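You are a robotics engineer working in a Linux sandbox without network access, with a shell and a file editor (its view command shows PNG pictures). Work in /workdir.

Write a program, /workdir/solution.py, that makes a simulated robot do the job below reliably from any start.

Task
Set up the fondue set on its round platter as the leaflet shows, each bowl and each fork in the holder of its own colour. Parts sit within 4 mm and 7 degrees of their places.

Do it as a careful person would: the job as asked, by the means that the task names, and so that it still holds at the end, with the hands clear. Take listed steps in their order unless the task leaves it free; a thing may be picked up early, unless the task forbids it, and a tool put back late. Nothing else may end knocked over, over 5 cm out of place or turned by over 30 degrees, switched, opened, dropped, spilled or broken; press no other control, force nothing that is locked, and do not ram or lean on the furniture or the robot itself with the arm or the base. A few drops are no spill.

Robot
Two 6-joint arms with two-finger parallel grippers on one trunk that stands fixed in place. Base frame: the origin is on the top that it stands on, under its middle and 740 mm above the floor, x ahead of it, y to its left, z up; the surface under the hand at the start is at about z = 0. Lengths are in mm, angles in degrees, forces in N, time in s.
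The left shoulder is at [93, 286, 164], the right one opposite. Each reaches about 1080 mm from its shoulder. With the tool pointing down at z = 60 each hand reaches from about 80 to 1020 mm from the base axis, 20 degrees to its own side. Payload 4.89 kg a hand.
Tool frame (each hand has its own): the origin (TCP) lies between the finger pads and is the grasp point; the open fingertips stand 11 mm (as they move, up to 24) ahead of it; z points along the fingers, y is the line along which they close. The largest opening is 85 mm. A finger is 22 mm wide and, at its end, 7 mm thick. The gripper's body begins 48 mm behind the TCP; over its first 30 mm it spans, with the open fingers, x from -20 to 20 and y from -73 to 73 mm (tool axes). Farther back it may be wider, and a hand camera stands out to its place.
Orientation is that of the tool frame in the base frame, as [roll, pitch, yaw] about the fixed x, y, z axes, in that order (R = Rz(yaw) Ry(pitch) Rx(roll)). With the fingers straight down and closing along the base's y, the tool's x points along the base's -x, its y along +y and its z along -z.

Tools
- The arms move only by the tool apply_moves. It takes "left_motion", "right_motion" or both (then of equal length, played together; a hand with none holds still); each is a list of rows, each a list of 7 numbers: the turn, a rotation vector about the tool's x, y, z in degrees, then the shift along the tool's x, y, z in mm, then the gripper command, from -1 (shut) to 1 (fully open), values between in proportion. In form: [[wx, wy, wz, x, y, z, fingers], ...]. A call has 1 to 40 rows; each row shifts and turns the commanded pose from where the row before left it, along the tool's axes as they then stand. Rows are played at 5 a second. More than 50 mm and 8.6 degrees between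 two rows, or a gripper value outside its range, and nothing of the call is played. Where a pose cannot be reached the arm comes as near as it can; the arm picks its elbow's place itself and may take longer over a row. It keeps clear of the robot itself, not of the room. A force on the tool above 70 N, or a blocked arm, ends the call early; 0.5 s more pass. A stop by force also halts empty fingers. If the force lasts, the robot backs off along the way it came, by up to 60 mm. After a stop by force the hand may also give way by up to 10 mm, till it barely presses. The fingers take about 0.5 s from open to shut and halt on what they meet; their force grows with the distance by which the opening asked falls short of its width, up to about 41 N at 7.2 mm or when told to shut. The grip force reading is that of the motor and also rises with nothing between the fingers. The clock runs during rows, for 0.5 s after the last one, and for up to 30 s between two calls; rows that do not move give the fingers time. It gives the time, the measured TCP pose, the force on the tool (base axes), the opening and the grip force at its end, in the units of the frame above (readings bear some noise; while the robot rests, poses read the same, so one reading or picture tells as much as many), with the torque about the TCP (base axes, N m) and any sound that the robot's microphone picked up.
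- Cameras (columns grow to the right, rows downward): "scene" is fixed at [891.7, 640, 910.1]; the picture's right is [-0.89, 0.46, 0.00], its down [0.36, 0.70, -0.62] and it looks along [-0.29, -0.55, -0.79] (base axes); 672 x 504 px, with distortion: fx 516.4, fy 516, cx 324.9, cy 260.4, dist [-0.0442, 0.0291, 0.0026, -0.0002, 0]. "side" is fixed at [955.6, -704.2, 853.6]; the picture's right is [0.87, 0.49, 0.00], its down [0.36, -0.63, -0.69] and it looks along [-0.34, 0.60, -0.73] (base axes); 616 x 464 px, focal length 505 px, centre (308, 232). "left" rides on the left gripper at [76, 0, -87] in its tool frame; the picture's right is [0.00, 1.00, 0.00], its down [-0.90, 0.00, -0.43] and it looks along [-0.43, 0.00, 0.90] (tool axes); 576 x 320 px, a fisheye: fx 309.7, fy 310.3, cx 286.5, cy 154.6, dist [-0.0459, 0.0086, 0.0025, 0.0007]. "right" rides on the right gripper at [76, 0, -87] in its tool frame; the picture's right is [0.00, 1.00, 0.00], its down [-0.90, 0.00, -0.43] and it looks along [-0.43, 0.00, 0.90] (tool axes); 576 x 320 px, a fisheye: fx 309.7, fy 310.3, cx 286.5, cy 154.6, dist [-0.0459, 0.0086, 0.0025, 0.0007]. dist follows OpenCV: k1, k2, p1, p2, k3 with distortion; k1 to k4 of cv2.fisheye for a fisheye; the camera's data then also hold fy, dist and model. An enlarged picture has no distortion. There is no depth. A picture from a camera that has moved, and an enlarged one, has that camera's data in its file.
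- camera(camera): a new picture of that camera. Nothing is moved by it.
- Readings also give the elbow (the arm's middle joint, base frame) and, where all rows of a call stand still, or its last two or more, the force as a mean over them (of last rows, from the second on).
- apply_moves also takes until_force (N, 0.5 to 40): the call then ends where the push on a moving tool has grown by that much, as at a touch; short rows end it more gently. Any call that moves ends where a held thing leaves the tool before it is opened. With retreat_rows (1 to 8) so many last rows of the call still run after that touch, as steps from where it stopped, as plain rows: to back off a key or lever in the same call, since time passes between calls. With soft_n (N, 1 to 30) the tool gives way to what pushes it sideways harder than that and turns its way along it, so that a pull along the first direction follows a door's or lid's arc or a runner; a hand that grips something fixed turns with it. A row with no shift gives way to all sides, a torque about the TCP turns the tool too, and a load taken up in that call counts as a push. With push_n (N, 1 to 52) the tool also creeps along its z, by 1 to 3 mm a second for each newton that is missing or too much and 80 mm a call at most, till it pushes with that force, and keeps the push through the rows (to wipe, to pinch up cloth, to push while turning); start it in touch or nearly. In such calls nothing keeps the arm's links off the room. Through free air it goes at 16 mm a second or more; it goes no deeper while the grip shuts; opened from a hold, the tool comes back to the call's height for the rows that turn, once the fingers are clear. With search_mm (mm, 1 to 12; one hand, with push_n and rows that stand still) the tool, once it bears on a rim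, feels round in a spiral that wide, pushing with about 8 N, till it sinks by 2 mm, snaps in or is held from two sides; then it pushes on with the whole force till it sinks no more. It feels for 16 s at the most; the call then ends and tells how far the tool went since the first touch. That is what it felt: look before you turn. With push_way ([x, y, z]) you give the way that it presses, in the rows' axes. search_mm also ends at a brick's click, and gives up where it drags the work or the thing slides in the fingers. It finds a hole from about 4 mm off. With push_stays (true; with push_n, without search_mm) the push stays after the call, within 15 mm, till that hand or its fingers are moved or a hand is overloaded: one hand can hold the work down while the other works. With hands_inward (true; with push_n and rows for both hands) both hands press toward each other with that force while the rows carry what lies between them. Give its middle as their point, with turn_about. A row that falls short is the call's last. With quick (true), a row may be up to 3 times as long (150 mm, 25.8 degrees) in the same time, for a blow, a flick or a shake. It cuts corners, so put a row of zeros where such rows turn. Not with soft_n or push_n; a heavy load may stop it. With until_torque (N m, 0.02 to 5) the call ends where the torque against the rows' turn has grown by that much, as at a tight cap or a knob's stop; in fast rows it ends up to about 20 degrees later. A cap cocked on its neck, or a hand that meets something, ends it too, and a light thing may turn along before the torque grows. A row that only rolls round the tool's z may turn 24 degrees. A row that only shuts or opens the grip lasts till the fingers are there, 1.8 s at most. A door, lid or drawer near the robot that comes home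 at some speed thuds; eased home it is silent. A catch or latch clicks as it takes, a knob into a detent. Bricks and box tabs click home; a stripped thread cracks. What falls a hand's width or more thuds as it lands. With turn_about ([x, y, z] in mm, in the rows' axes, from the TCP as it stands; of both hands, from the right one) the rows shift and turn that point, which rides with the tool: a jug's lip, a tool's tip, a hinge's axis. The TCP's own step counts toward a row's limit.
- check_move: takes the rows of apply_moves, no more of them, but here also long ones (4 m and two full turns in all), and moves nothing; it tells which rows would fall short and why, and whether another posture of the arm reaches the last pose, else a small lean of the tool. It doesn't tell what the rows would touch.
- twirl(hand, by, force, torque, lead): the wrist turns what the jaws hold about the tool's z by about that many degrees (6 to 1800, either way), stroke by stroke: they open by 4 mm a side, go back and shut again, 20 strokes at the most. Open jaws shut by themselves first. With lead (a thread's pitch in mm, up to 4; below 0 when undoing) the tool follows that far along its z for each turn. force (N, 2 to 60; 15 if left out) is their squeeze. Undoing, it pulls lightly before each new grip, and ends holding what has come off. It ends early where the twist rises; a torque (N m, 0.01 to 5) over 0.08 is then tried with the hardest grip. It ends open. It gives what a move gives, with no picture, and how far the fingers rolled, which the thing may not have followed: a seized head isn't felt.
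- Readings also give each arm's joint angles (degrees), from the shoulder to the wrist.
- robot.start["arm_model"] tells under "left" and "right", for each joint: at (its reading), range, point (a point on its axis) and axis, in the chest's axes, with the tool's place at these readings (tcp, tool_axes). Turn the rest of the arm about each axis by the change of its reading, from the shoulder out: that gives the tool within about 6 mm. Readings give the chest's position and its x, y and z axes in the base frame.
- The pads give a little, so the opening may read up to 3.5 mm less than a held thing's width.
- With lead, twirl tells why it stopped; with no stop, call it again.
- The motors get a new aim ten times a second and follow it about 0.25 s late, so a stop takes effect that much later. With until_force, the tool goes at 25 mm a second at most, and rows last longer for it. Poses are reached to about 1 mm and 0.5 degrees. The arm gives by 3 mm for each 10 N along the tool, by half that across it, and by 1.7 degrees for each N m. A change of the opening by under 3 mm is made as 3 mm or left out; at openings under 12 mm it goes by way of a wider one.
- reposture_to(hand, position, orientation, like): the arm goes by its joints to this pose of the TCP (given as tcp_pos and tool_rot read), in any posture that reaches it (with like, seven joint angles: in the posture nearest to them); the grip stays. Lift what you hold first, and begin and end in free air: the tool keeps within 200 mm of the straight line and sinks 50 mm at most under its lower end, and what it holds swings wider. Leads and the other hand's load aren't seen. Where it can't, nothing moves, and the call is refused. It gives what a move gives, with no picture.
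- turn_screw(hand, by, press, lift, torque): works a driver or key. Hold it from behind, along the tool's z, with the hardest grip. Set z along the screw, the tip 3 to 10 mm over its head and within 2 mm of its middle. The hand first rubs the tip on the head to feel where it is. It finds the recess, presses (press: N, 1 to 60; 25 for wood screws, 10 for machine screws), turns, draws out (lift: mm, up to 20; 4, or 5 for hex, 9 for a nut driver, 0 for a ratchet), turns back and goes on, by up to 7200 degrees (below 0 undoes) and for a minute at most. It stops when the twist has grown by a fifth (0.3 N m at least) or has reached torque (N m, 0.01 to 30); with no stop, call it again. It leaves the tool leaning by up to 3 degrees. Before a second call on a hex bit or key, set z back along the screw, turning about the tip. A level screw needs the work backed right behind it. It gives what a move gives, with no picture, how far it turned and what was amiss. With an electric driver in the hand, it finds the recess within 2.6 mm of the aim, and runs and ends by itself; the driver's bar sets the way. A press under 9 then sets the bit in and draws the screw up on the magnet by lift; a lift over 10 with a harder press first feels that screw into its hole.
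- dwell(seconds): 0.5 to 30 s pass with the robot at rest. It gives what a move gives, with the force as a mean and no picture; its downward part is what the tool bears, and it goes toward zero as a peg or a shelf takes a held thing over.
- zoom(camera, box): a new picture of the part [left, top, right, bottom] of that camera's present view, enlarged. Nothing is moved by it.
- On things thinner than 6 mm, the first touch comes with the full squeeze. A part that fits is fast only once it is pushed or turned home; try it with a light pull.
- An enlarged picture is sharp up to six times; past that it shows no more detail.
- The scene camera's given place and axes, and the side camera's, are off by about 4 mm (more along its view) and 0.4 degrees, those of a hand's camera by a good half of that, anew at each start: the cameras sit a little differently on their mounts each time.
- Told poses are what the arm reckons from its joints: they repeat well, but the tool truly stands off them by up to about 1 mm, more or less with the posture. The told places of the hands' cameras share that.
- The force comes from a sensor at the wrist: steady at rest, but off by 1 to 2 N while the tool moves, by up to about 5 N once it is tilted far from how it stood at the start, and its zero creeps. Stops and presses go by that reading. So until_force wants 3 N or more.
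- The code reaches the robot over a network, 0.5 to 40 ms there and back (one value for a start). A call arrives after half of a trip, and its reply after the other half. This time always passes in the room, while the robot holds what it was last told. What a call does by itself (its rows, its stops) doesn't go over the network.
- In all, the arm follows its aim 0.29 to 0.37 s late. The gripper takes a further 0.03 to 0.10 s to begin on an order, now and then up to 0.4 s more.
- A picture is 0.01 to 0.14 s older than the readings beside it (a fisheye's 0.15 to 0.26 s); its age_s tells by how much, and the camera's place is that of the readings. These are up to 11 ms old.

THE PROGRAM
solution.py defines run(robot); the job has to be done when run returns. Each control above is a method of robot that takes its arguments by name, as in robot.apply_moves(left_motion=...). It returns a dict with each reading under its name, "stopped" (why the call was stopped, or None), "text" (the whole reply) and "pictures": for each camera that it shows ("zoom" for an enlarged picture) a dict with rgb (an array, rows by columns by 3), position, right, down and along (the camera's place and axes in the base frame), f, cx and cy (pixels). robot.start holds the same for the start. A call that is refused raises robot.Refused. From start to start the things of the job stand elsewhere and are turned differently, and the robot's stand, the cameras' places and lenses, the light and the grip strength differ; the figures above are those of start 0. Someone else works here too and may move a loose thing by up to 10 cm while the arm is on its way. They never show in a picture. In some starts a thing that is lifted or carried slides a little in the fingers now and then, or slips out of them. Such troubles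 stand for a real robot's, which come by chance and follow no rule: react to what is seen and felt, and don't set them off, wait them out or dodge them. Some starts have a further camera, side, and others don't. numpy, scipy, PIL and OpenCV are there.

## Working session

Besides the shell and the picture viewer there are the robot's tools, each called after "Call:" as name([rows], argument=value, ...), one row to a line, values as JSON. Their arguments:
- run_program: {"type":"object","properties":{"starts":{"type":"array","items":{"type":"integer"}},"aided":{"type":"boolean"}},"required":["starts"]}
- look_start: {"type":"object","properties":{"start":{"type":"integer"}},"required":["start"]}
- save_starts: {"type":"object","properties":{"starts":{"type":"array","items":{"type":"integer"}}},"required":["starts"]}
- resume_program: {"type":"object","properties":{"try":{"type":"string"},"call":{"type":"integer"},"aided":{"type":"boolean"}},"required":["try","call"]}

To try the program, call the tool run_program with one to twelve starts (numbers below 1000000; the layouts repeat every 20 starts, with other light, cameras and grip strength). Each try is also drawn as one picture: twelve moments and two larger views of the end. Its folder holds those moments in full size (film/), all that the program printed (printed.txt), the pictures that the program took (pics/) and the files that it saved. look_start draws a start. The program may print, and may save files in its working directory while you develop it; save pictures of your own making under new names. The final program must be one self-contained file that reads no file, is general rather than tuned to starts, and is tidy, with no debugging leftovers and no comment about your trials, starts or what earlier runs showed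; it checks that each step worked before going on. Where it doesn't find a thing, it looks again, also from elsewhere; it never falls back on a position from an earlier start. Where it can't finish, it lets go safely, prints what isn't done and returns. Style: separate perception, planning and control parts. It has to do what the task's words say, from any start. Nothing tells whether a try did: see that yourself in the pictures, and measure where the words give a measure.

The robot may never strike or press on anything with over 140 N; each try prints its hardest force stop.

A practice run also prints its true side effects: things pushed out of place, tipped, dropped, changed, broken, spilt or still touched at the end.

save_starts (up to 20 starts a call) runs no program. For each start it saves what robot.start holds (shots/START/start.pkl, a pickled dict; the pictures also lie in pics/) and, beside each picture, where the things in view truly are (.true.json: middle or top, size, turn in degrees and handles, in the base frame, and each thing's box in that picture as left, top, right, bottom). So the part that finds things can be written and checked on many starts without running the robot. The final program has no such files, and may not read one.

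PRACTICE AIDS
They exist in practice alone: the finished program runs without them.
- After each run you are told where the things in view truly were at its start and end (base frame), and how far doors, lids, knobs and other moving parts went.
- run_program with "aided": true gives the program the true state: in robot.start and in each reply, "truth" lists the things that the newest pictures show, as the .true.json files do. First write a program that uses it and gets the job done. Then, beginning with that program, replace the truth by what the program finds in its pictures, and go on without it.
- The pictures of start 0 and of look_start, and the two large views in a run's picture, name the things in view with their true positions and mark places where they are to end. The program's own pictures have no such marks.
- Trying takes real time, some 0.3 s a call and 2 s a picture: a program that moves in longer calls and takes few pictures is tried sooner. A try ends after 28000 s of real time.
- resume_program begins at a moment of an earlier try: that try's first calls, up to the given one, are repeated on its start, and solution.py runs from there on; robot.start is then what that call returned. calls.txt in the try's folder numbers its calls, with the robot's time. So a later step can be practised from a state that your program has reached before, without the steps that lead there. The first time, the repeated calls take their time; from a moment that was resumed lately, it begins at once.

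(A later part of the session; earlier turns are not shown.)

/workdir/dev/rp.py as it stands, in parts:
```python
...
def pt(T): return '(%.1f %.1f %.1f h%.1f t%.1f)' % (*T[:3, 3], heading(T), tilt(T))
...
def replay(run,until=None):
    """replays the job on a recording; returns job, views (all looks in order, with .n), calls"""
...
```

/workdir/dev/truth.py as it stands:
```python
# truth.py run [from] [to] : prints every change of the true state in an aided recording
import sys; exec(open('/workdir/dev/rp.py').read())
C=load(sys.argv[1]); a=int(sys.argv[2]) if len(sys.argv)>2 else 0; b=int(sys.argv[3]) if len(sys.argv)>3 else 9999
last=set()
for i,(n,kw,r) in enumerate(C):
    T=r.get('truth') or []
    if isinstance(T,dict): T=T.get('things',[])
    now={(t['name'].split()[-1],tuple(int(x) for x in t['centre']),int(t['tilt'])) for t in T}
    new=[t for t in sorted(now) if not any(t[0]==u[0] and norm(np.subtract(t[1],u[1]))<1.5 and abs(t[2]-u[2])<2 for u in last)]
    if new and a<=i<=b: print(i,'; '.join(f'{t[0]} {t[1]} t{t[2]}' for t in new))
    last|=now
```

```bash
cd /workdir && cat src/4_*.py src/5_*.py
```

```text
# =============================================================================
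# Planning: room for the arm, grips and ways
# =============================================================================

APPROACH, RELEASE = 16.0, 8.0   # how much wider than a part the fingers open to take it and to let it go
HOVER = 18.0                    # how high over its holder a part is looked at
SEATED = 2.5                    # how far above its seat a part may stop and count as home
CRUISE = 80.0                   # the height of loose things, which may have been moved into the way


def camera_at(x, y, z, yaw=0.0, pitch=CAMERA_PITCH):
    """The tool pose that puts the hand's camera at this place; by default it looks straight down."""
    return shift(x, y, z) @ turn(z=yaw) @ DOWN @ turn(y=pitch) @ frame(-CAMERA_PLACE)


def surroundings(kind, pose, margin):
    """Points that enclose a part, to aim a picture at."""
    reach = kind.radius * (1.25 if kind.period else 1) + margin
    return carry(pose, np.vstack([revolve(reach, z, reach / 2) for z in (0, kind.height)]))


def box_points(low, high, spacing):
    return np.stack(np.meshgrid(*(segment(a, b, spacing) for a, b in zip(low, high))), -1).reshape(-1, 3)


@lru_cache(maxsize=None)
def hand_points(opening):
    """Points on the front faces and the long edges of the hand."""
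    points = []
    for low, high in hand_boxes(min(opening, WIDEST)):
        grid = box_points(low, high, 4 if high[2] > -45 else 8)
        points.append(grid[(grid[:, 2] == high[2]) | ((grid == low) | (grid == high))[:, :2].all(1)])
    return np.concatenate(points)


def hand_bulk(tool, opening):
    """Points that fill the hand and the wrist behind it, for the other hand to keep off."""
    boxes = [*hand_boxes(opening), ((-48, -48, -290), (48, 48, -150))]
    return carry(tool, np.concatenate([box_points(low, high, 4) for low, high in boxes]))


class Limb:
    """The links of one arm: where they stand for a pose of the tool, and what it can reach."""
    UPPER, FORE, SHOULDER_HEIGHT, THICKNESS = 425.0, 392.0, 164.0, 38.0
    BALL = np.concatenate([revolve(48 * np.sin(a), -48 * np.cos(a), 18) for a in np.linspace(0, 1.6, 5)])

    def __init__(self, base):
        self.base = np.array(base, float)
        self.side = np.sign(self.base[1])
        self.obstacle = np.zeros((0, 3))    # points that the upper arm has to keep off

    def bearing(self, pose):
        """The direction in which the arm reaches out to this pose."""
        x, y = pose[:2, 3] - self.base
        return np.degrees(np.arctan2(y, x))

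    def wrist_turn(self, pose):
        """The tool's heading against the arm's; the wrist cannot pass through a half turn."""
        return wrap(heading(pose) - self.bearing(pose))

    def way(self, start, goal, stride, swing):
        """Poses along the straight line to the goal, turning the way that the wrist allows."""
        first, last = (self.bearing(pose) + self.wrist_turn(pose) for pose in (start, goal))
        lean = turn(z=-first) @ frame(axes=start[:3, :3])
        change = rotation_vector(inv(lean) @ turn(z=-last) @ goal)
        offset = goal[:3, 3] - start[:3, 3]
        count = max(1, int(np.ceil(max(norm(offset) / stride, (abs(last - first) + norm(change)) / swing))))
        return [frame(start[:3, 3] + t * offset) @ turn(z=first + t * (last - first)) @ lean @ turn(*t * change)
                for t in np.arange(1, count + 1) / count]

    def _wrist(self, tool):
        """The wrist's two joints behind the tool, and the axes of the plane in which the arm bends."""
        centre = carry(tool, (0, 0, -242))
        x, y = centre[:2] - self.base
        angle = np.arctan2(y, x) + self.side * np.arcsin(133 / max(np.hypot(x, y), 134))
        ahead, across = np.array([np.cos(angle), np.sin(angle), 0]), np.array([-np.sin(angle), np.cos(angle), 0])
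        outward = np.cross(tool[:3, 2], across)
        return centre, centre - 100 * outward / max(norm(outward), 1e-6), ahead, self.side * across

    def spare(self, tool):
        """The room left before the arm is stretched out or its upper part meets the obstacle."""
        _, joint, ahead, outside = self._wrist(tool)
        shoulder = np.append(self.base, self.SHOULDER_HEIGHT) - 138 * outside
        out, up = (joint - shoulder) @ ahead, joint[2] - shoulder[2]
        span = np.hypot(out, up)
        bend = (self.UPPER ** 2 + span ** 2 - self.FORE ** 2) / (2 * self.UPPER * span)
        rise = np.arctan2(up, out) + np.arccos(np.clip(bend, -1, 1))
        gaps = norm(np.cross(self.obstacle - shoulder, np.cos(rise) * ahead + [0, 0, np.sin(rise)]), axis=1)
        return min(self.UPPER + self.FORE - 9 - span, gaps.min(initial=np.inf) - self.THICKNESS)

    def strain(self, tool):
        """A cost for coming near the arm's limits; infinite beyond them."""
        spare, twist = self.spare(tool), self.wrist_turn(tool)
        if spare < 0 or abs(twist) > 148:
            return np.inf
        return (max(0.0, 20 - spare) / 2.5) ** 2 + (twist / 120) ** 2

    def points(self, tool, opening):
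        """Points on the underside of the hand and the wrist."""
        centre, joint, _, outside = self._wrist(tool)
        spine = np.vstack([segment(centre, joint, 30), segment(joint - 20 * outside, joint + 150 * outside, 30)])
        return np.vstack([carry(tool, hand_points(round(opening))), (spine[:, None] + self.BALL).reshape(-1, 3)])


class Terrain:
    """The height of everything on the table, grown by several margins."""
    CELL, LOW, SIZE = 2.0, np.array([0.0, -900.0]), np.array([550, 900])
    PENALTIES = {1: 1000.0, 4: 30.0, 8: 8.0, 14: 2.0}
    TRAVEL = 22

    def __init__(self, points):
        heights = np.full(self.SIZE, -100, np.float32)
        np.maximum.at(heights, self._cells(points), points[:, 2])
        self.levels = {}
        for margin in (*self.PENALTIES, self.TRAVEL):
            size = 2 * int(margin / self.CELL) + 1
            disc = cv2.getStructuringElement(cv2.MORPH_ELLIPSE, (size, size))
            self.levels[margin] = cv2.dilate(heights, disc) + margin

    def _cells(self, points):
        return tuple(np.clip((points[:, :2] - self.LOW) / self.CELL, 0, self.SIZE - 1).astype(int).T)

    def crowding(self, points):
        """A cost for coming near things; 1000 or more for touching them or the table."""
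        cells = self._cells(points)
        counts = [(self.levels[margin][cells] > points[:, 2]).sum() for margin in self.PENALTIES]
        return (sum(penalty * (1 + count / 100) for penalty, count in zip(self.PENALTIES.values(), counts) if count)
                + 1000 * (points[:, 2].min() < 0.5))

    def lift(self, points, margin=TRAVEL, lowest=MAT_TOP):
        """How much higher the points have to be to pass over everything."""
        floor = np.maximum(self.levels[margin][self._cells(points)], lowest + margin)
        return max(0.0, float((floor - points[:, 2]).max()))


def route(terrain, limb, start, goal, opening, load):
    """Poses that lead up from the start, over or round what is in the way, and down to the goal."""
    def profile(corners):
        poses = [start] + [pose for a, b in zip(corners, corners[1:]) for pose in limb.way(a, b, 20, 7)]
        lifts = [terrain.lift(np.vstack([limb.points(pose, opening), carry(pose, load)]), lowest=CRUISE)
                 for pose in poses]
        need = np.pad([pose[2, 3] for pose in poses] + np.array(lifts), 1, "edge")
        need = np.max([need[:-2], need[1:-1], need[2:]], axis=0)
        need = np.minimum(np.maximum.accumulate(need), np.maximum.accumulate(need[::-1])[::-1])
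        poses = [shift(z=z - pose[2, 3]) @ pose for z, pose in zip(need, poses)]
        short = max(0.0, min(limb.spare(start), limb.spare(goal), 16) - 1 - min(map(limb.spare, poses)))
        return 20 * len(poses) + 3 * need.max() + 200 * short, short, poses

    ways = [profile([start, goal])]
    if ways[0][1] or max(pose[2, 3] for pose in ways[0][2]) > max(start[2, 3], goal[2, 3]) + 110:
        line = limb.way(start, goal, 20, 7)
        along = np.arctan2(*(goal - start)[1::-1, 3])
        for share, aside in product((0.3, 0.55, 0.8), (-200, -130, -70, 70, 130, 200)):
            via = shift(-aside * np.sin(along), aside * np.cos(along)) @ line[int(share * len(line))]
            ways.append(profile([start, via, goal]))
    poses = min(ways, key=lambda way: way[0])[2]
    return [poses[0], *poses, poses[-1], goal]


def viewpoints(terrain, limb, pose, kind, hover, opening):
    """Two tool poses from which to look at a part: one off to the side, then the one over its grip."""
    def clear(tool):
        return shift(z=terrain.lift(limb.points(tool, opening), 14)) @ tool

    hover, top = clear(hover), carry(pose, (0, 0, kind.height))
    drop = carry(hover, CAMERA_PLACE)[2] - top[2] + 40
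    middle = carry(inv(hover), top)[1]
    sides = [clear(shift(-back, 0, 40) @ hover @ shift(-15, middle + side * 0.45 * drop))
             for back, side in product((0, 30, 60), (-1, 1))]
    return min(sides, key=lambda tool: tool[2, 3] + 0.3 * apart(tool, hover)
               + 0.1 * norm(tool[:2, 3] - limb.base) + 3 * limb.strain(tool)), hover


def grips(kind):
    """The tool poses, in the part's frame, by which it can be held, with a cost for each."""
    reach = finger_reach(kind.width)
    if kind.wall:
        return [(polar(kind.wall, spot, kind.tips + reach) @ turn(z=side) @ DOWN, 0.0)
                for spot, side in product(kind.spots, (90, 270))]
    bite = min(8.0, (kind.height - kind.tips) / 2)
    return [(turn(z=spot) @ shift(z=kind.tips + bite + abs(lean) / 20) @ DOWN @ turn(y=lean) @ shift(z=bite - reach),
             (lean / 7) ** 2) for spot, lean in product(kind.spots, range(-40, 41, 10))]


def cross_grips(kind):
    """Grips from above on a lying rod, with its foot on the camera's side; a skewed one swings it round."""
    return [(shift(kind.radius - 2.2 - finger_reach(kind.width), 0, kind.waist) @ turn(y=90) @ turn(z=skew),
             abs(skew) / 2) for skew in (0, -16, 16, -32, 32)]


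def squeezed(held, grip):
    """Where a part comes to lie in the tool frame when the pads close on it and square it up."""
    roll = np.degrees(np.arcsin(held[1, 2]))
    axis = np.cross(held[:3, 2], (0, 1, 0))
    squared = nudged(held, [0, 0, 0, *(-roll * axis / norm(axis))], np.zeros(3))[0]
    return shift(y=-(squared @ grip)[1, 3]) @ squared


def posture_cost(terrain, limb, tool, opening, rise):
    strain = max(limb.strain(tool), limb.strain(shift(z=rise) @ tool))
    return strain if np.isinf(strain) else strain + terrain.crowding(limb.points(tool, opening))


def choose_spin(terrain, limb, kind, seat, held):
    """The turn about its axis in which a held part is best set down, and its cost."""
    spins = np.arange(0, 360, kind.period or 15)
    costs = [posture_cost(terrain, limb, seat @ turn(z=spin) @ inv(held), kind.width + RELEASE, kind.depth + HOVER)
             for spin in spins]
    return spins[np.argmin(costs)], min(costs)


def choose_grip(source, target, limb, kind, pose, seat, planned=None):
    """The grip that leaves the hand most room both where the part lies and where it goes (if it has a seat)."""
    picks = [(cost + 600 * (pose @ grip)[2, 1] ** 2 - 5 * np.array_equal(grip, planned)
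              + posture_cost(source, limb, pose @ grip, kind.width + APPROACH, 80), index, grip)
             for index, (grip, cost) in enumerate(cross_grips(kind) if seat is None else grips(kind))]
    best_cost, best = 1000.0, None
    for cost, _, grip in sorted(picks)[:40]:
        if cost < best_cost and seat is not None:
            cost += choose_spin(target, limb, kind, seat, inv(grip))[1]
        if cost < best_cost:
            best_cost, best = cost, grip
    return best, best_cost


def meeting_pose(terrain, giver, taker, held, load):
    """The pose in which one hand, pointing level, holds a rod upright for the other to take from above."""
    options = []
    for x, y in product((520, 570, 620), (60, 130, 200, 270)):
        place = shift(x, y * giver.side, 230)
        tool = place @ turn(z=giver.bearing(place)) @ DOWN @ turn(y=-90)
        tool = shift(z=terrain.lift(np.vstack([giver.points(tool, WIDEST), carry(tool @ held, load)]))) @ tool
        above = shift(*tool[:2, 3], tool[2, 3] + 200) @ DOWN
        options.append((giver.strain(tool) - min(taker.spare(above), 60) - 0.1 * x, len(options), tool))
    return min(options)[2]


def offsets(play, count=16):
    """Sideways offsets at which to try a hole: first none, then on a widening spiral."""
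    return [polar(play * np.sqrt(k), 137.5 * k)[:2, 3] for k in range(count)]


# =============================================================================
# The scene: what is known of the parts and where they belong
# =============================================================================

@dataclass(eq=False)
class Part:
    """A part of the set. Its seat is given in the platter's frame, and so is its pose once it is fitted."""
    sort: str
    seat: np.ndarray
    colour: str = ""
    holder: "Part" = None       # the part that it is centred on
    cover: "Part" = None        # the part that hides it or rests on it
    pose: np.ndarray = None
    fitted: bool = False
    left_at: np.ndarray = None  # where it was last let go
    stood_at: np.ndarray = None  # where a rod last stood in its stand
    missed_at: list = field(default_factory=list)

    @property
    def name(self):
        return f"{self.colour} {self.sort}".strip()

    @property
    def kind(self):
        return KINDS[self.sort]

    @property
    def paint(self):
        return [(colour or self.colour, r, z) for colour, r, z in self.kind.paint]

    @property
    def is_standing_rod(self):
        return self.kind.stand is not None and tilt(self.pose) < 20

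    @property
    def is_lying_rod(self):
        return self.kind.stand is not None and tilt(self.pose) > 55

    def raised(self, height):
        """Its pose when lifted: along its own axis out of a stand, else straight up."""
        return self.pose @ shift(z=height) if self.is_standing_rod else shift(z=height) @ self.pose

    def home(self):
        """The pose in which it is set down again where it was taken from."""
        if not self.is_standing_rod:
            return self.pose
        return upright(self.pose @ shift(z=0.45 * self.kind.stand.height), self.pose[2, 3])


def parts_list(ring_colours, tube_colours):
    """The parts in the leaflet's order."""
    guard = Part("guard", shift(z=173))
    pan = Part("pan", shift(z=108), cover=guard)
    trivet = Part("trivet", shift(z=104), cover=pan)
    crown = Part("crown", shift(z=50), cover=trivet)
    cup = Part("cup", shift(z=PLATTER_TOP), cover=crown)
    tin = Part("tin", shift(z=26), holder=cup, cover=crown)
    crown.holder, pan.holder, guard.holder = cup, trivet, pan
    return ([cup, tin, crown] + [Part("leg", at @ shift(z=1), cover=trivet) for at in SOCKET_PLACES] + [trivet]
            + [Part("bowl", at, colour) for at, colour in zip(RING_PLACES, ring_colours)] + [pan, guard]
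            + [Part("fork", at, colour) for at, colour in zip(TUBE_PLACES, tube_colours)])


class Scene:
    """The platter, the parts, and the other things that the hands have to keep off."""

    def __init__(self):
        self.platter, self.parts, self.stands = None, [], []
        self.leaflet = self.other_hand = np.zeros((0, 3))

    def pose_of(self, part):
        return self.platter @ part.pose if part.fitted else part.pose

    def seat_of(self, part):
        """The part's seat: on the part that carries it, as near the platter's middle as its play allows."""
        offset = part.holder.pose[:2, 3] if part.holder and part.holder.fitted else np.zeros(2)
        share = max(0.0, 1 - (part.kind.play - 0.5) / (norm(offset) + 1e-6))
        return self.platter @ shift(*share * offset) @ part.seat

    def is_seated(self, part, pose):
        """Whether the part, in this pose, sits in its place."""
        kind, error = part.kind, inv(self.seat_of(part)) @ pose
        askew = abs(wrap(heading(error), kind.period)) if kind.period else 0.0
        return norm(error[:2, 3]) < 3.5 and abs(error[2, 3]) < 2.5 and tilt(error) < 2.5 + 1.5 * kind.lean and askew < 5

    def note_fitted(self, part, pose):
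        part.pose, part.fitted = inv(self.platter) @ pose, True

    def note_loose(self, part, pose):
        """Notes where a loose part is, and the stand under it if it is a rod standing on a mat."""
        part.pose, part.fitted = pose, False
        if pose is not None and part.is_standing_rod and pose[2, 3] < MAT_TOP + 7:
            part.stood_at, at = pose, upright(part.home(), MAT_TOP)
            self.stands = [each for each in self.stands if apart(each[1], at) > 19] + [(part.kind.stand, at)]

    def assembly(self, *without):
        """The platter with the parts that sit firmly on it, as one model."""
        return PLATTER + [each for part in self.parts if part.fitted and part.sort != "fork" and part not in without
                          for each in placed(part.kind.model, part.pose)]

    def solids(self, *without):
        known = [(PLATTER, self.platter)] + [(part.kind.model, self.pose_of(part)) for part in self.parts
                                             if part.pose is not None and part not in without]
        return [each for model, pose in known for each in placed(model, pose)]

    def terrain(self, *without, other_hand=True):
        points = [carry(at, solid.skin) for solid, at in self.solids(*without) + self.stands] + [self.leaflet]
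        return Terrain(np.vstack(points + [self.other_hand] * other_hand))

    @contextmanager
    def keeping_off(self, other_hand):
        self.other_hand = other_hand
        try:
            yield
        finally:
            self.other_hand = np.zeros((0, 3))

    def is_on_platter(self, place):
        return norm(place - self.platter[:2, 3]) < PLATTER_RADIUS

    def is_vacant(self, place, part):
        """Whether the part may be at this place, for all that is known of the others."""
        for other in self.parts:
            if other is not part and other.pose is not None and not (other.fitted and other.pose[2, 3] > 100):
                axis = carry(self.pose_of(other), segment((0, 0, other.paint[0][2]), (0, 0, other.paint[-1][2]), 5))
                if norm(axis[:, :2] - place, axis=1).min() < other.kind.radius + part.kind.radius / 2:
                    return False
        return True
```

```bash
cd /workdir && cat src/6_*.py; cat dev/rp.py dev/wrap.py dev/ed.py dev/t.sh build.py
```

```text
# =============================================================================
# Control: moving a hand, feeling with it, taking pictures
# =============================================================================

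class Mishap(Exception):
    """A step did not go as planned."""


class OutOfReach(Mishap):
    """A move was not begun because the arm has no room for it."""


class Arm:
    """One arm with its gripper and camera. All moves start from the measured pose."""

    def __init__(self, robot, side):
        self.robot, self.side = robot, side
        self.reading = robot.start
        self.sign = 1 if side == "left" else -1
        self.limb = Limb(robot.start["arm_model"][side]["point"][0][:2])
        self.asked, self.parked, self.white = WIDEST, False, (200, 200, 200)
        self.centre = np.eye(4)             # the middle between the fingers, in the tool frame as it is told
        self.held = self.origin = None      # the held part's pose in the tool frame, and where it was taken from
        self.lens = robot.start["pictures"][side]
        self.told_mount = self.mount = inv(self.pose) @ camera_pose(self.lens)

    def adjust(self, mount, offset):
        """Takes on the camera's true mount, and moves the tool frame sideways to the middle between the fingers."""
        self.centre = self.centre @ shift(y=offset)
        self.mount = shift(y=-offset) @ mount

    def _read(self, name):
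        return np.array(self.reading[f"{self.side}_{name}"], float)

    @property
    def pose(self):
        axes = Rotation.from_euler("xyz", self._read("tool_rot"), degrees=True).as_matrix()
        return frame(self._read("tcp_pos"), axes) @ self.centre

    @property
    def opening(self):
        return float(self._read("grip_width"))

    def holds(self, width):
        """Whether the fingers are shut on something of this width."""
        return abs(self.opening - width + 1) < 3.5 and self.opening > self.asked + 0.8

    def _play(self, steps, **options):
        """Plays steps (turn and shift); returns why they were stopped, if they were."""
        command = float(np.clip(2 * self.asked / WIDEST - 1, -1, 1))
        rows = [[float(value) for value in step] + [command] for step in steps]
        for first in range(0, len(rows), 40):
            motion = {f"{self.side}_motion": rows[first:first + 40]}
            try:
                self.reading = self.robot.apply_moves(**motion, **options)
            except self.robot.Refused as refusal:
                raise Mishap(f"a move was refused: {refusal}") from refusal
            if self.reading["stopped"]:
                return self.reading["stopped"]
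        return None

    def _steps(self, goals, stride, swing):
        steps, now = [], self.pose
        least = min(0.0, self.limb.spare(now)) - 5
        for goal in goals:
            for pose in self.limb.way(now, goal, stride, swing):
                if self.limb.spare(pose) < least:
                    raise OutOfReach(f"the {self.side} arm has no room to get there")
                step = self.centre @ inv(now) @ pose @ inv(self.centre)
                steps.append([*rotation_vector(step), *step[:3, 3]])
                now = pose
        return steps

    def move(self, *goals, stride=30.0, swing=8.0, rest=2):
        """Goes through free air by way of these poses."""
        stop = self._play(self._steps(goals, stride, swing) + [np.zeros(6)] * rest)
        miss = norm(self.pose[:3, 3] - goals[-1][:3, 3])
        if stop or miss > 15:
            raise Mishap(f"the {self.side} hand fell short by {miss:.0f} mm ({stop})")

    def feel(self, goal, force, stride):
        """Goes toward the goal until something pushes back; tells whether it did."""
        return bool(self._play(self._steps([goal], stride, 2.0), until_force=force))

    def probe(self, force, radius):
        """Presses down and feels round in a spiral for a hole."""
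        self._play([np.zeros(6)] * 10, push_n=force, search_mm=radius, push_way=(-self.pose[2, :3]).tolist())

    def rest(self, rows=3):
        self._play([np.zeros(6)] * rows)

    def set_fingers(self, opening, rows=3):
        self.asked = float(np.clip(opening, 0, WIDEST))
        self.rest(rows)

    def look(self, points=None):
        """An enlarged picture that takes in these points, or the middle of the view."""
        height, width = self.lens["rgb"].shape[:2]
        low, high = np.array([(width - height) / 2, 0]), np.array([(width + height) / 2, height])
        if points is not None:
            local = carry(inv(self.pose @ self.mount), points)
            aside = norm(local[:, :2], axis=1, keepdims=True) + 1e-6
            angle = np.arctan2(aside, local[:, 2:])
            pixels = local[:, :2] / aside * self.lens["f"] * angle * (1 + self.lens["dist"][0] * angle ** 2)
            pixels = np.clip(pixels + [self.lens["cx"], self.lens["cy"]], [60, 0], [width - 60, height])
            size = np.clip(np.ptp(pixels, axis=0).max(), 96, [width - 120, height])
            low = np.clip((pixels.min(0) + pixels.max(0) - size) / 2, 0, [width, height] - size)
            high = low + size
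        picture = self.robot.zoom(camera=self.side, box=[int(v) for v in (*low, *high)])["pictures"]["zoom"]
        tool = camera_pose(picture) @ inv(self.told_mount) @ self.centre
        return View(picture, tool, self.mount, self.opening, self.white)


# offline helpers: loads src into this namespace, reads recorded runs, draws overlays
import glob,pickle,sys,time
_fs=sorted(glob.glob('/workdir/src/[1-7]*.py'))
for _f in _fs: exec(compile(open(_f).read(),_f,'exec'))
View.rgb=property(lambda s: np.clip(s.image,0,255).astype(np.uint8))
np.set_printoptions(precision=2,suppress=True,linewidth=200)
def trace(*a): print(*[round(float(x),2) if isinstance(x,(float,np.floating)) else x for x in a])
def pt(T): return '(%.1f %.1f %.1f h%.1f t%.1f)' % (*T[:3, 3], heading(T), tilt(T))
def load(run):
    d=glob.glob(f'/workdir/runs/{run}*')[0] if not run.startswith('/') else run
    f=open(glob.glob(d+'/**/calls.pkl',recursive=True)[0],'rb'); out=[]
    while True:
        try: n,kw,rep=pickle.load(f)
        except Exception: break
        for p in rep.get('pictures',{}).values(): p['rgb']=cv2.imdecode(p['rgb'],1)
        out.append((n,kw,rep))
    return out
class Fake:
    class Refused(Exception): pass
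    def __init__(s,calls): s.start=calls[0][2]; s.calls=calls; s.n=0
    def __getattr__(s,name):
        def call(**kw):
            s.n+=1
            if s.n>=len(s.calls) or s.calls[s.n][0]!=name: raise SystemExit(f'diverged at {s.n}')
            return s.calls[s.n][2]
        return call
def views(calls):
    arms={h:Arm(Fake(calls),h) for h in('left','right')}; V={}
    for i,(n,kw,rep) in enumerate(calls):
        if n=='apply_moves':
            for h in arms:
                if h+'_motion' in kw: arms[h].reading=rep
        if n=='zoom':
            p=rep['pictures']['zoom']; a=arms.get(kw['camera'])
            V[i]=View(p,camera_pose(p)@inv(a.told_mount),a.mount,a.opening) if a else View(p,camera_pose(p),np.eye(4)); V[i].side=kw['camera']
    return V
def draw(v,items=(),tag='',mask=False):
    im=v.rgb.copy()
    if mask: im[v.free<.5]//=2; im[v.free<.5]+=np.uint8([0,0,90])
    for m,T in items:
        o=Outline(v,m,T)
        if len(o.points):
            for u in o.pixels(T[None])[0]: cv2.circle(im,(int(u[0]*16),int(u[1]*16)),14,(0,255,255),-1,cv2.LINE_AA,4)
    cv2.putText(im,str(tag),(3,16),0,.55,(255,255,0),2); return im
def sheet(ims,cols=4,sz=400,out='/workdir/v/a.png'):
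    L=[]
    for im in ims:
        k=sz/max(im.shape[:2]); im=cv2.resize(im,None,fx=k,fy=k,interpolation=cv2.INTER_AREA); c=np.zeros((sz,sz,3),np.uint8); c[:im.shape[0],:im.shape[1]]=im[:sz,:sz]; L.append(c)
    while len(L)%cols: L.append(np.zeros_like(L[0]))
    cv2.imwrite(out,np.vstack([np.hstack(L[i:i+cols]) for i in range(0,len(L),cols)])[...,::-1])
def replay(run,until=None):
    """replays the job on a recording; returns job, views (all looks in order, with .n), calls"""
    C=load(run); rb=Fake(C); job=Job(rb); V={}
    old=Arm.look
    def look(s,*a,**k):
        v=old(s,*a,**k); v.n=rb.n; v.side=s.side; V[rb.n]=v; return v
    Arm.look=look
    try: (getattr(job,until) if until else job.run)()
    except (SystemExit,Exception) as e: print('replay ended:',repr(e))
    Arm.look=old
    return job,V,C
def cal_views(run):
    """views with calibrated mounts and white, without replaying the job"""
    C=load(run); V=views(C); ks=[k for k in V if V[k].side!='scene']; S=[V[k] for k in ks[:12]]
    pl=find_platter(Overview(S,(230,-620),(820,620))); P={}
    for h,a,b in(('left',0,12),('right',6,17)):
        m,P[h]=hand_eye([V[k] for k in ks[b:b+5]],pl); w=white_of(S[a:a+6])
        for v in V.values():
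            if v.side==h: v.mount=m; v.white=w
    return V,P,C


# ---- development wrapper (records every call) ----
import pickle as _pk, traceback as _tb, time as _time
class _Rec:
    def __init__(s, robot):
        s._r = robot; s.start = robot.start; s.Refused = robot.Refused; s._f = open('calls.pkl', 'wb'); s.n = 0; s.t = 0
        s._put('start', {}, robot.start)
    def _put(s, name, kw, rep):
        rep = dict(rep)
        if 'pictures' in rep: rep['pictures'] = {k: dict(v, rgb=cv2.imencode('.png', np.asarray(v['rgb']))[1]) for k, v in rep['pictures'].items()}
        _pk.dump((name, kw, rep), s._f); s._f.flush()
    def __getattr__(s, name):
        def call(**kw):
            rep = getattr(s._r, name)(**kw); s.n += 1; s.t = rep.get('time', s.t); s._put(name, kw, rep); return rep
        return call
_REC = [None]
def trace(*a):
    np.set_printoptions(precision=1, suppress=True, linewidth=200)
    print(f'[{_REC[0].n} t{_REC[0].t:.0f}]', *[round(float(x), 2) if isinstance(x, (float, np.floating)) else x for x in a], file=_LOG, flush=True)
def pt(T): return '(%.1f %.1f %.1f h%.1f t%.1f)' % (*T[:3, 3], heading(T), tilt(T))
_run = run
def run(robot):
    global _LOG
    _LOG = open('trace.txt', 'w')
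    _REC[0] = _Rec(robot); t0 = _time.process_time()
    try: _run(_REC[0])
    except Exception: _tb.print_exc(); _tb.print_exc(file=_LOG)
    print('calls', _REC[0].n, 'sim', _REC[0].t, 'cpu', round(_time.process_time() - t0))
def sub(f,*pairs):
    import glob
    f=glob.glob(f'/workdir/src/{f}_*.py')[0]; s=open(f).read()
    for a,b in zip(pairs[::2],pairs[1::2]):
        assert s.count(a)==1,(s.count(a),a); s=s.replace(a,b)
    open(f,'w').write(s)
def between(f,a,b,new):
    import glob
    f=glob.glob(f'/workdir/src/{f}_*.py')[0]; s=open(f).read(); assert s.count(a)==1,(s.count(a),a); i=s.index(a); j=s.index(b,i) if b else len(s)
    open(f,'w').write(s[:i]+new+s[j:])
#!/bin/bash
# t.sh run [from-call]
cat /workdir/runs/$1*/trace.txt | sed 's/^\[\([0-9]*\) t[0-9]*\]/\1/' | awk -v a=${2:-0} -v b=${3:-99999} '($1+0>=a && $1+0<=b) || $1+0==0' | cut -c1-${W:-140}
# build.py [final] [jobfile]: joins src/*.py into solution.py; without "final" keeps trace() lines and adds the recorder
import sys,glob,re
files=sorted(glob.glob('/workdir/src/[1-6]*.py'))+[next((a for a in sys.argv[1:] if a.endswith('.py')),'/workdir/src/7_job.py')]
s=''.join(open(f).read() for f in files)
if 'final' in sys.argv: s=''.join(l for l in s.splitlines(True) if not re.match(r'\s*trace\(',l))
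else: s+=open('/workdir/dev/wrap.py').read()
open('/workdir/solution.py','w').write(s); compile(s,'solution.py','exec'); print(len(s.splitlines()),'lines')
```

```bash
cd /workdir && cat src/7_*.py
```

```text
# =============================================================================
# The job
# =============================================================================

class Job:
    """Finds the parts, fits them one by one in the leaflet's order, and checks each step."""
    SWEEP = ((520, 410, 20), (400, 410, 25), (400, 150, 25), (520, 150, 20), (630, 150, 12), (630, 410, 12))
    SWEEP_SHIFTS = ((0, 0), (-30, 50), (-15, -45))
    TRIES = 6

    def __init__(self, robot):
        self.arms = [Arm(robot, side) for side in ("left", "right")]
        self.scene = Scene()
        self.sweep_shifts = cycle(self.SWEEP_SHIFTS)

    # ---- getting about

    def other(self, arm):
        return self.arms[arm is self.arms[0]]

    def rise(self, arm):
        arm.move(shift(z=max(0, 330 - arm.pose[2, 3])) @ arm.pose, rest=0)

    def park(self, arm):
        if not arm.parked:
            self.rise(arm)
            arm.move(camera_at(450, 480 * arm.sign, 470), rest=0)
            arm.parked = True

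    def take_turn(self, arm):
        self.park(self.other(arm))
        arm.parked = False

    def travel(self, arm, goal, terrain, part=None):
        load = carry(arm.held, part.kind.hull) if part else np.zeros((0, 3))
        arm.move(*route(terrain, arm.limb, arm.pose, goal, max(arm.opening, arm.asked), load))

    # ---- looking round

    def sweep(self):
        """Views from above of the whole table, as a list for each arm; each sweep looks from other places."""
        views, (ahead, aside) = {}, next(self.sweep_shifts)
        for arm in self.arms:
            self.take_turn(arm)
            self.rise(arm)
            arm.asked, views[arm] = WIDEST, []
            for x, y, pitch in self.SWEEP:
                with suppress(OutOfReach):
                    arm.move(camera_at(x + ahead, (y + aside) * arm.sign, 470, pitch=pitch))
                    views[arm].append(arm.look())
        return views

    def calibrate(self, arm, sweep):
        """Finds where the hand's camera really sits, from views of the platter with the hand turned."""
        self.take_turn(arm)
        arm.white = white_of(sweep)
        x, y = self.scene.platter[:2, 3]
        for height in (260, 280):
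            views = []
            for tool in [camera_at(x - 40, y, height + 160, pitch=18)] + [
                    shift(x, y, height) @ turn(z=yaw) @ DOWN @ shift(50, aside)
                    for yaw, aside in ((-90, 0), (0, -90), (0, 90), (90, 0))]:
                arm.move(tool)
                views.append(arm.look())
            solved = hand_eye(views, self.scene.platter)
            if solved:
                mount, self.scene.platter = solved
                for view in sweep + views:
                    view.mount, view.white = mount, arm.white
                arm.adjust(mount, finger_offset(views))
                trace("calibrated", arm.side, pt(mount), pt(solved[1]), arm.centre[1, 3])
                return views
        raise Mishap(f"the {arm.side} camera could not be calibrated")

    def survey(self):
        """The first look round: finds the platter, calibrates the cameras on it, and finds all else."""
        scene, sweeps = self.scene, self.sweep()
        views = sum(sweeps.values(), [])
        scene.platter = find_platter(Overview(views))
        if scene.platter is None:
            raise Mishap("the platter was not found")
        for arm in self.arms:
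            close = self.calibrate(arm, sweeps[arm])
        scene.parts = parts_list(holder_colours(close, scene.platter, RING_PLACES, 27.2, 6),
                                 holder_colours(close, scene.platter, TUBE_PLACES, 8.7, 60))
        scene.parts[-5:] = sorted(scene.parts[-5:], key=lambda part: scene.seat_of(part)[1, 3])
        del close
        self.locate(views)

    def take_stock(self):
        """Looks round again and brings the whole scene up to date."""
        scene, views = self.scene, sum(self.sweep().values(), [])
        found = fit(views, scene.assembly(), scene.platter, (10, 10, 0, 0, 0, 4))
        trace("stock", pt(found.pose), found.score)
        platter = found.pose if found.score > 0.2 else find_platter(Overview(views))
        if platter is None:
            raise Mishap("the platter was not found")
        scene.platter = platter
        self.locate(views)

    def look_round(self):
        """Looks over the table, again and from other places as long as something is not found."""
        for _ in self.SWEEP_SHIFTS:
            try:
                self.take_stock() if self.scene.parts else self.survey()
            except Mishap as mishap:
                print(f"Looking round: {mishap}")
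                continue
            if all(part.pose is not None for part in self.scene.parts):
                return

    def locate(self, views):
        """Notes where the leaflet and the loose parts are, and which fitted parts have left their places."""
        scene, overview = self.scene, Overview(views)
        leaflet = find_leaflet(views, scene.platter)
        if leaflet:
            scene.leaflet = leaflet_points(leaflet.pose, 1.5)
            for arm in self.arms:
                arm.limb.obstacle = leaflet_points(leaflet.pose, 15)
        loose = [part for part in scene.parts if not part.fitted]
        for part in loose:
            part.pose = None
        for part in sorted(loose, key=lambda part: (part.sort == "cup", -part.kind.radius)):
            found = self.spot(overview, part)
            scene.note_loose(part, found and found.pose)
        for part in reversed(scene.parts):
            if part.fitted and not (part.cover and part.cover.fitted):
                self.recheck(overview, part)

    def recheck(self, overview, part):
        """Takes a fitted part as loose again if it does not show in its place but clearly somewhere else."""
        kind, scene, lean = part.kind, self.scene, 8 * bool(part.kind.lean)
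        there = fit(overview.views, kind.model, scene.pose_of(part), (2, 2, 1, lean, lean, 0), scene.solids(part),
                    count=1000)
        trace("  there?", part.name, there.score, len(there.scores))
        if there.score < 0.23:
            found = self.spot(overview, part)
            if found and found.merit > 0.7 and apart(found.pose, scene.pose_of(part)) > 8:
                scene.note_loose(part, found.pose)
            elif there.scores and there.score < 0.1 and not found:
                scene.note_loose(part, None)

    def spot(self, overview, part):
        """The fit of a loose part, if the overview shows it; places where it proved not to be count less."""
        scene, kind = self.scene, part.kind

        def merit(found):
            return found.merit - 0.1 * sum(apart(found.pose, pose) < 10 for pose in part.missed_at)

        def vacant(on_platter=None):
            return lambda place: scene.is_vacant(place, part) and on_platter in (None, scene.is_on_platter(place))

        searches = [lambda: find_parts(overview, kind, part.paint, vacant(False), (0.0, MAT_TOP))]
        if part.left_at is not None:
            searches.append(lambda: [find_near(overview.views, kind, part.paint, part.left_at, scene.solids(part))])
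        if kind.bar:
            searches.append(lambda: find_lying(overview, kind, part.paint, vacant()))
        else:
            searches.append(lambda: find_parts(overview, kind, part.paint, vacant(True), (PLATTER_TOP + 3,)))
        fits = []
        for look in searches:
            if max(map(merit, fits), default=0) < 0.9:
                fits += [found for found in look() if found.score > 0.2 and found.paint > 0.45]
        trace("  spot", part.name, *[x for f in sorted(fits, key=merit)[:-3:-1] for x in (pt(f.pose), f.score, f.paint)])
        return max(fits, key=merit, default=None)

    # ---- taking a part up

    def plan_grip(self, arm, part, planned=None):
        scene, kind = self.scene, part.kind
        source, target = scene.terrain(part), scene.terrain(part, part.holder, other_hand=False)
        seat, poses = (None, kind.poses_alike(part.pose)) if part.is_lying_rod else (scene.seat_of(part), [part.pose])
        grip, cost, part.pose = min(((*choose_grip(source, target, arm.limb, kind, pose, seat, planned), pose)
                                     for pose in poses), key=lambda choice: choice[1])
        if grip is None:
            raise Mishap("there is no room to take hold of it")
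        trace("grip", part.name, pt(part.pose @ grip @ DOWN), cost)
        return grip

    def inspect(self, arm, part, grip):
        """Looks at a loose part from the side and from over its grip, and ends hovering there."""
        kind, terrain, others = part.kind, self.scene.terrain(), self.scene.solids(part)
        views = []
        for tool in viewpoints(terrain, arm.limb, part.pose, kind, part.raised(kind.clearance) @ grip, arm.asked):
            self.travel(arm, tool, terrain)
            views.append(arm.look(surroundings(kind, part.pose, 12)))
        found = close_fit(views, kind, part.pose, others)
        trace("inspect", part.name, pt(found.pose), np.array(found.scores) * 100, painted(views, part.paint, found.pose))
        if len(found.scores) < 2 or min(found.scores) < 0.2:
            part.missed_at.append(part.pose)
            raise Mishap("it is not where it was seen")
        self.scene.note_loose(part, found.pose)

    def approach(self, arm, part):
        """Comes to hover over a loose part, looks at it closely, and returns the grip for it."""
        arm.asked = min(WIDEST, part.kind.width + APPROACH)
        grip = self.plan_grip(arm, part)
        for _ in range(3):
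            self.inspect(arm, part, grip)
            planned, grip = grip, self.plan_grip(arm, part, grip)
            if np.array_equal(planned, grip):
                break
        return planned

    def grasp(self, arm, part, grip):
        """Goes down round the part, shuts the fingers, and notes its pose in them."""
        kind, tool = part.kind, part.pose @ grip
        arm.move(part.raised(kind.clearance - 14) @ grip)
        touched = arm.feel(tool, 6, 5)
        trace("at grip", touched, (inv(tool) @ arm.pose)[:3, 3])
        if touched and norm(arm.pose[:3, 3] - tool[:3, 3]) > 3:
            raise Mishap("the fingers met something on the way down")
        view = arm.look(surroundings(kind, part.pose, 8))
        found = fit([view], kind.shown(part.pose), part.pose, (3, 3, 2, 1, 1, 2 * bool(kind.period)),
                    self.scene.solids(part), (0, 0, kind.tips), count=1000)
        trace("  confirm", pt(inv(part.pose) @ found.pose), found.score, painted([view], part.paint, found.pose))
        if found.score < 0.22:
            raise Mishap("it is no longer between the fingers")
        arm.held, arm.origin = squeezed(inv(arm.pose) @ part.pose, grip), part.pose
        arm.set_fingers(kind.width - 12, 4)
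        self.check_hold(arm, part)

    def lift(self, arm, part):
        rise = part.kind.stand.height + 12 if part.is_standing_rod else 20
        arm.move(part.raised(rise) @ inv(part.pose) @ arm.pose, stride=10)
        trace("lifted", arm.opening)
        self.check_hold(arm, part)

    def check_hold(self, arm, part):
        if not arm.holds(part.kind.width):
            raise Mishap("the fingers do not hold it")

    def hand_over(self, giver, part):
        """Holds a rod that was lying upright, lets the other hand take it from above, and returns that arm."""
        scene, taker = self.scene, self.other(giver)
        terrain = scene.terrain(part)
        self.travel(giver, meeting_pose(terrain, giver.limb, taker.limb, giver.held, part.kind.hull), terrain, part)
        self.check_hold(giver, part)
        part.pose, taker.parked = giver.pose @ giver.held, False
        trace("presented", pt(part.pose), giver.pose[:3, 3])
        with scene.keeping_off(hand_bulk(giver.pose, giver.opening)):
            self.grasp(taker, part, self.approach(taker, part))
        taker.origin, giver.held = part.stood_at, None
        giver.set_fingers(45)
        giver.move(giver.pose @ shift(z=-70), stride=15)
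        self.travel(giver, camera_at(450, 480 * giver.sign, 470), terrain)
        giver.parked = True
        return taker

    # ---- setting a part down

    def see_held(self, arm, part, goal):
        """Looks at the held part over its goal and updates its pose in the fingers, which it may have slid in."""
        self.check_hold(arm, part)
        views = [arm.look(np.vstack([surroundings(part.kind, pose, 10) for pose in (arm.pose @ arm.held, goal)])),
                 arm.look()]
        arm.held = held_pose(views, part.kind, arm.held)
        return views

    def see_platter(self, views, part, pose):
        """Updates the poses of the platter and the part's holder from views that show the part at this pose."""
        scene, hiding = self.scene, placed(part.kind.model, pose)
        found = fit(views, scene.assembly(part), scene.platter, (6, 6, 3, 0, 0, 3), hiding)
        trace("  platter", pt(found.pose), np.array(found.scores) * 100)
        if found.score < 0.2:
            raise Mishap("the platter is not where it was seen")
        scene.platter = found.pose
        if part.holder:
            found = fit(views, part.holder.kind.model, scene.pose_of(part.holder), (2.5, 2.5, 0, 0, 0, 0),
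                        scene.solids(part, part.holder) + hiding, count=500)
            trace("  holder", (found.pose - scene.platter)[:2, 3], found.score)
            if found.score > 0.25:
                scene.note_fitted(part.holder, found.pose)

    def lower(self, arm, part, goal):
        """Lowers the held part by touch and tells whether it went home; if not, lifts it again."""
        kind, tool = part.kind, goal @ inv(arm.held)

        def gap():
            return arm.pose[2, 3] - tool[2, 3]

        arm.move(shift(z=kind.depth + 4) @ tool, stride=10)
        touched = arm.feel(tool if kind.fall else shift(z=-8) @ tool, 5, 1.5)
        trace("    gap", touched, (arm.pose - tool)[:3, 3])
        if kind.firm and gap() > SEATED:
            arm.probe(10, 4)
            trace("    probed", (arm.pose - tool)[:3, 3])
        self.check_hold(arm, part)
        if gap() <= SEATED and (touched or kind.fall):
            return True
        arm.move(shift(z=kind.depth + HOVER - gap()) @ arm.pose, stride=10)
        return False

    def lean(self, arm, part):
        """Leans a fork outward along the row of its tines; let go upright, it would topple into a steeper lean."""
        pivot = arm.pose @ arm.held @ shift(z=10)
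        outward = np.sign(pivot[:2, 1] @ (pivot - self.scene.platter)[:2, 3])
        trace("    lean", pt(pivot), outward)
        arm.move(shift(z=0.5) @ pivot @ turn(x=-outward * part.kind.lean) @ inv(pivot) @ arm.pose, stride=2)

    def seat(self, arm, part):
        """Carries the part to its holder, lowers it until it is home, and lets go."""
        scene, kind = self.scene, part.kind
        spin, cost = choose_spin(scene.terrain(part, part.holder), arm.limb, kind, scene.seat_of(part), arm.held)

        def goal(height=0.0):
            return shift(z=kind.fall + height) @ scene.seat_of(part) @ turn(z=spin)

        trace("seat", pt(goal() @ inv(arm.held) @ DOWN), cost)
        self.travel(arm, goal(kind.depth + HOVER) @ inv(arm.held), scene.terrain(part), part)
        for offset in offsets(kind.play, 5 if kind.firm else 18):
            views = self.see_held(arm, part, goal())
            self.see_platter(views, part, arm.pose @ arm.held)
            if not kind.period:
                spin = heading(inv(scene.seat_of(part)) @ arm.pose @ arm.held)
            if self.lower(arm, part, shift(*offset) @ goal()):
                if kind.lean:
                    self.lean(arm, part)
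                part.left_at = goal(-kind.fall)
                return self.let_go(arm, part)
        raise Mishap("it does not go into its holder")

    def let_go(self, arm, part):
        kind, arm.held = part.kind, None
        arm.set_fingers(max(arm.asked, max(arm.opening, kind.width) + RELEASE))
        arm.move(shift(z=kind.clearance + 5) @ arm.pose, stride=15)

    def verify(self, arm, part):
        """Looks whether the part that was let go sits in its place."""
        scene, kind, part.pose = self.scene, part.kind, None
        place = inv(scene.platter) @ part.left_at
        arm.set_fingers(WIDEST)
        views = [arm.look(), arm.look(surroundings(kind, part.left_at, 14))]
        self.see_platter(views, part, part.left_at)
        found = seated_fit(views[1], kind, part.paint, scene.platter @ place, scene.solids())
        if found is None:
            raise Mishap("it does not sit in its place")
        scene.note_fitted(part, found.pose)

    def put_back(self, arm, part):
        """Sets a held part down where it was taken from."""
        if arm.origin is None:
            raise Mishap("there is no place to put it back")
        part.pose, kind = arm.origin, part.kind
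        goal = part.left_at = part.home()
        rise = kind.stand.height + 12 if part.is_standing_rod else 20
        self.travel(arm, shift(z=rise) @ goal @ inv(arm.held), self.scene.terrain(part), part)
        for offset in offsets(kind.play) if part.is_standing_rod else ():
            self.see_held(arm, part, goal)
            if self.lower(arm, part, shift(*offset) @ goal):
                return
        arm.feel(shift(z=-15) @ goal @ inv(arm.held), 5, 2)

    def free_hand(self, arm, part):
        """After a mishap: sets down what the hand holds, opens it and draws it back."""
        arm.rest()
        if arm.held is not None and arm.holds(part.kind.width):
            try:
                self.take_turn(arm)
                self.put_back(arm, part)
            except Mishap:
                if arm.holds(part.kind.width):
                    arm.feel(shift(z=-(arm.pose @ arm.held)[2, 3] - 5) @ arm.pose, 5, 4)
        self.let_go(arm, part)

    # ---- the whole

    def install(self, part):
        """One try at fitting a part; it ends with the part seen in its place, or with a mishap."""
        if part.pose is None:
            raise Mishap("it was not found")
        arm = min(self.arms, key=lambda arm: norm(part.pose[:2, 3] - arm.limb.base))
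        self.take_turn(arm)
        grip = self.approach(arm, part)
        if self.scene.is_seated(part, part.pose):
            return self.scene.note_fitted(part, part.pose)
        self.grasp(arm, part, grip)
        self.lift(arm, part)
        if part.is_lying_rod:
            arm = self.hand_over(arm, part)
        self.seat(arm, part)
        self.verify(arm, part)

    def assemble(self):
        """Fits the parts in order. After each mishap, and at the end, everything is looked over again."""
        tries = Counter()
        while missing := [part for part in self.scene.parts if not part.fitted]:
            part = missing[0]
            tries[part] += 1
            if tries[part] > self.TRIES:
                return
            try:
                self.install(part)
            except Mishap as mishap:
                print(f"{part.name}: {mishap}")
                trace("MISHAP", part.name, mishap)
                for arm in sorted(self.arms, key=lambda arm: arm.held is not None):
                    with suppress(Mishap):
                        if not arm.parked:
                            self.free_hand(arm, part)
            if not part.fitted or len(missing) == 1:
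                self.look_round()

    def run(self):
        self.look_round()
        self.assemble()
        for arm in self.arms:
            with suppress(Mishap):
                self.park(arm)
        missing = [part.name for part in self.scene.parts if not part.fitted]
        if missing or not self.scene.parts:
            print("Not done:", ", ".join(missing) or "everything")
        else:
            print("The fondue set is complete.")


def run(robot):
    Job(robot).run()
```

```bash
cd /workdir && nproc && cat > /tmp/t1.py <<'E'
exec(open('dev/rp.py').read())
t=time.time()
job,V,C=replay(sys.argv[1],'survey')
print(time.time()-t)
for p in job.scene.parts: print(p.name, None if p.pose is None else pt(p.pose))
E
python3 /tmp/t1.py 021_start11 2>&1 | cut -c1-150 | tail -50; python3 dev/truth.py 021_start11 0 0 | head -40
```

```text
2
calibrated left (77.9 2.1 -84.6 h90.2 t25.7) (529.4 5.9 0.0 h0.1 t0.0) 0.4
calibrated right (78.8 2.6 -90.2 h89.9 t25.6) (529.5 7.8 0.0 h-0.1 t0.0) 2.55
  spot guard (463.9 355.8 12.9 h0.0 t0.0) 0.44 1.0 (463.8 364.8 7.9 h0.0 t0.0) 0.28 1.0
  spot trivet (634.8 -252.1 12.2 h0.0 t0.0) 0.57 1.0
  spot pan (534.7 -445.1 11.5 h171.7 t0.0) 0.55 0.83
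  spot crown (723.8 -452.4 8.4 h-1.8 t21.1) 0.45 0.99
  spot red bowl (506.8 215.1 12.4 h0.0 t0.0) 0.5 0.88
  spot yellow bowl (610.9 354.6 12.0 h0.0 t0.0) 0.49 0.85
  spot green bowl (679.6 215.3 12.8 h-0.0 t0.0) 0.44 0.89
  spot blue bowl (344.7 223.9 0.2 h0.0 t0.0) 0.49 0.78
  spot purple bowl (592.8 215.3 12.5 h0.0 t0.0) 0.46 0.91
  spot tin (509.6 -202.2 11.7 h0.0 t0.0) 0.45 0.82 (514.0 -203.2 15.5 h-4.3 t33.6) 0.26 0.68
  spot leg (679.4 293.0 12.8 h0.0 t0.0) 0.59 1.0 (679.6 338.8 11.8 h0.0 t0.0) 0.54 1.0
  spot leg (679.6 338.8 11.8 h0.0 t0.0) 0.54 1.0 (679.5 384.9 11.8 h-0.0 t0.0) 0.52 1.0
  spot leg (679.5 384.9 11.8 h-0.0 t0.0) 0.52 1.0
  spot yellow fork (558.8 442.3 10.3 h0.0 t0.0) 0.4 0.99
  spot red fork (636.5 442.8 10.1 h0.0 t0.0) 0.39 0.99
  spot green fork (711.6 442.7 8.6 h0.0 t0.0) 0.52 0.99
  spot purple fork (674.7 442.8 10.8 h-0.0 t0.0) 0.43 0.99
  spot blue fork (598.3 442.5 10.3 h0.0 t0.0) 0.47 0.99
  spot cup (422.6 -205.1 11.9 h0.0 t0.0) 0.38 1.0 (424.7 -205.1 3.4 h-0.2 t17.4) 0.25 1.0
59.64778184890747
cup (422.6 -205.1 11.9 h0.0 t0.0)
tin (509.6 -202.2 11.7 h0.0 t0.0)
crown (723.8 -452.4 8.4 h-1.8 t21.1)
leg (679.4 293.0 12.8 h0.0 t0.0)
leg (679.6 338.8 11.8 h0.0 t0.0)
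leg (679.5 384.9 11.8 h-0.0 t0.0)
trivet (634.8 -252.1 12.2 h0.0 t0.0)
red bowl (506.8 215.1 12.4 h0.0 t0.0)
yellow bowl (610.9 354.6 12.0 h0.0 t0.0)
green bowl (679.6 215.3 12.8 h-0.0 t0.0)
blue bowl (344.7 223.9 0.2 h0.0 t0.0)
purple bowl (592.8 215.3 12.5 h0.0 t0.0)
pan (534.7 -445.1 11.5 h171.7 t0.0)
guard (463.9 355.8 12.9 h0.0 t0.0)
yellow fork (558.8 442.3 10.3 h0.0 t0.0)
red fork (636.5 442.8 10.1 h0.0 t0.0)
green fork (711.6 442.7 8.6 h0.0 t0.0)
purple fork (674.7 442.8 10.8 h-0.0 t0.0)
blue fork (598.3 442.5 10.3 h0.0 t0.0)
0 bowl (507, 214, 30) t0; bowl (612, 354, 30) t0; bowl (680, 214, 30) t0; crown (727, -457, 15) t20; cup (423, -208, 29) t0; fork (553, 442, 119) t5; fork (629, 442, 119) t5; fork (705, 442, 119) t5; guard (465, 355, 25) t0; leg (680, 292, 59) t0; leg (680, 338, 59) t0; leg (680, 384, 59) t0; pan (535, -448, 48) t0; platter (530, 5, 41) t0; ring (633, -255, 17) t0; tin (510, -205, 23) t0
```

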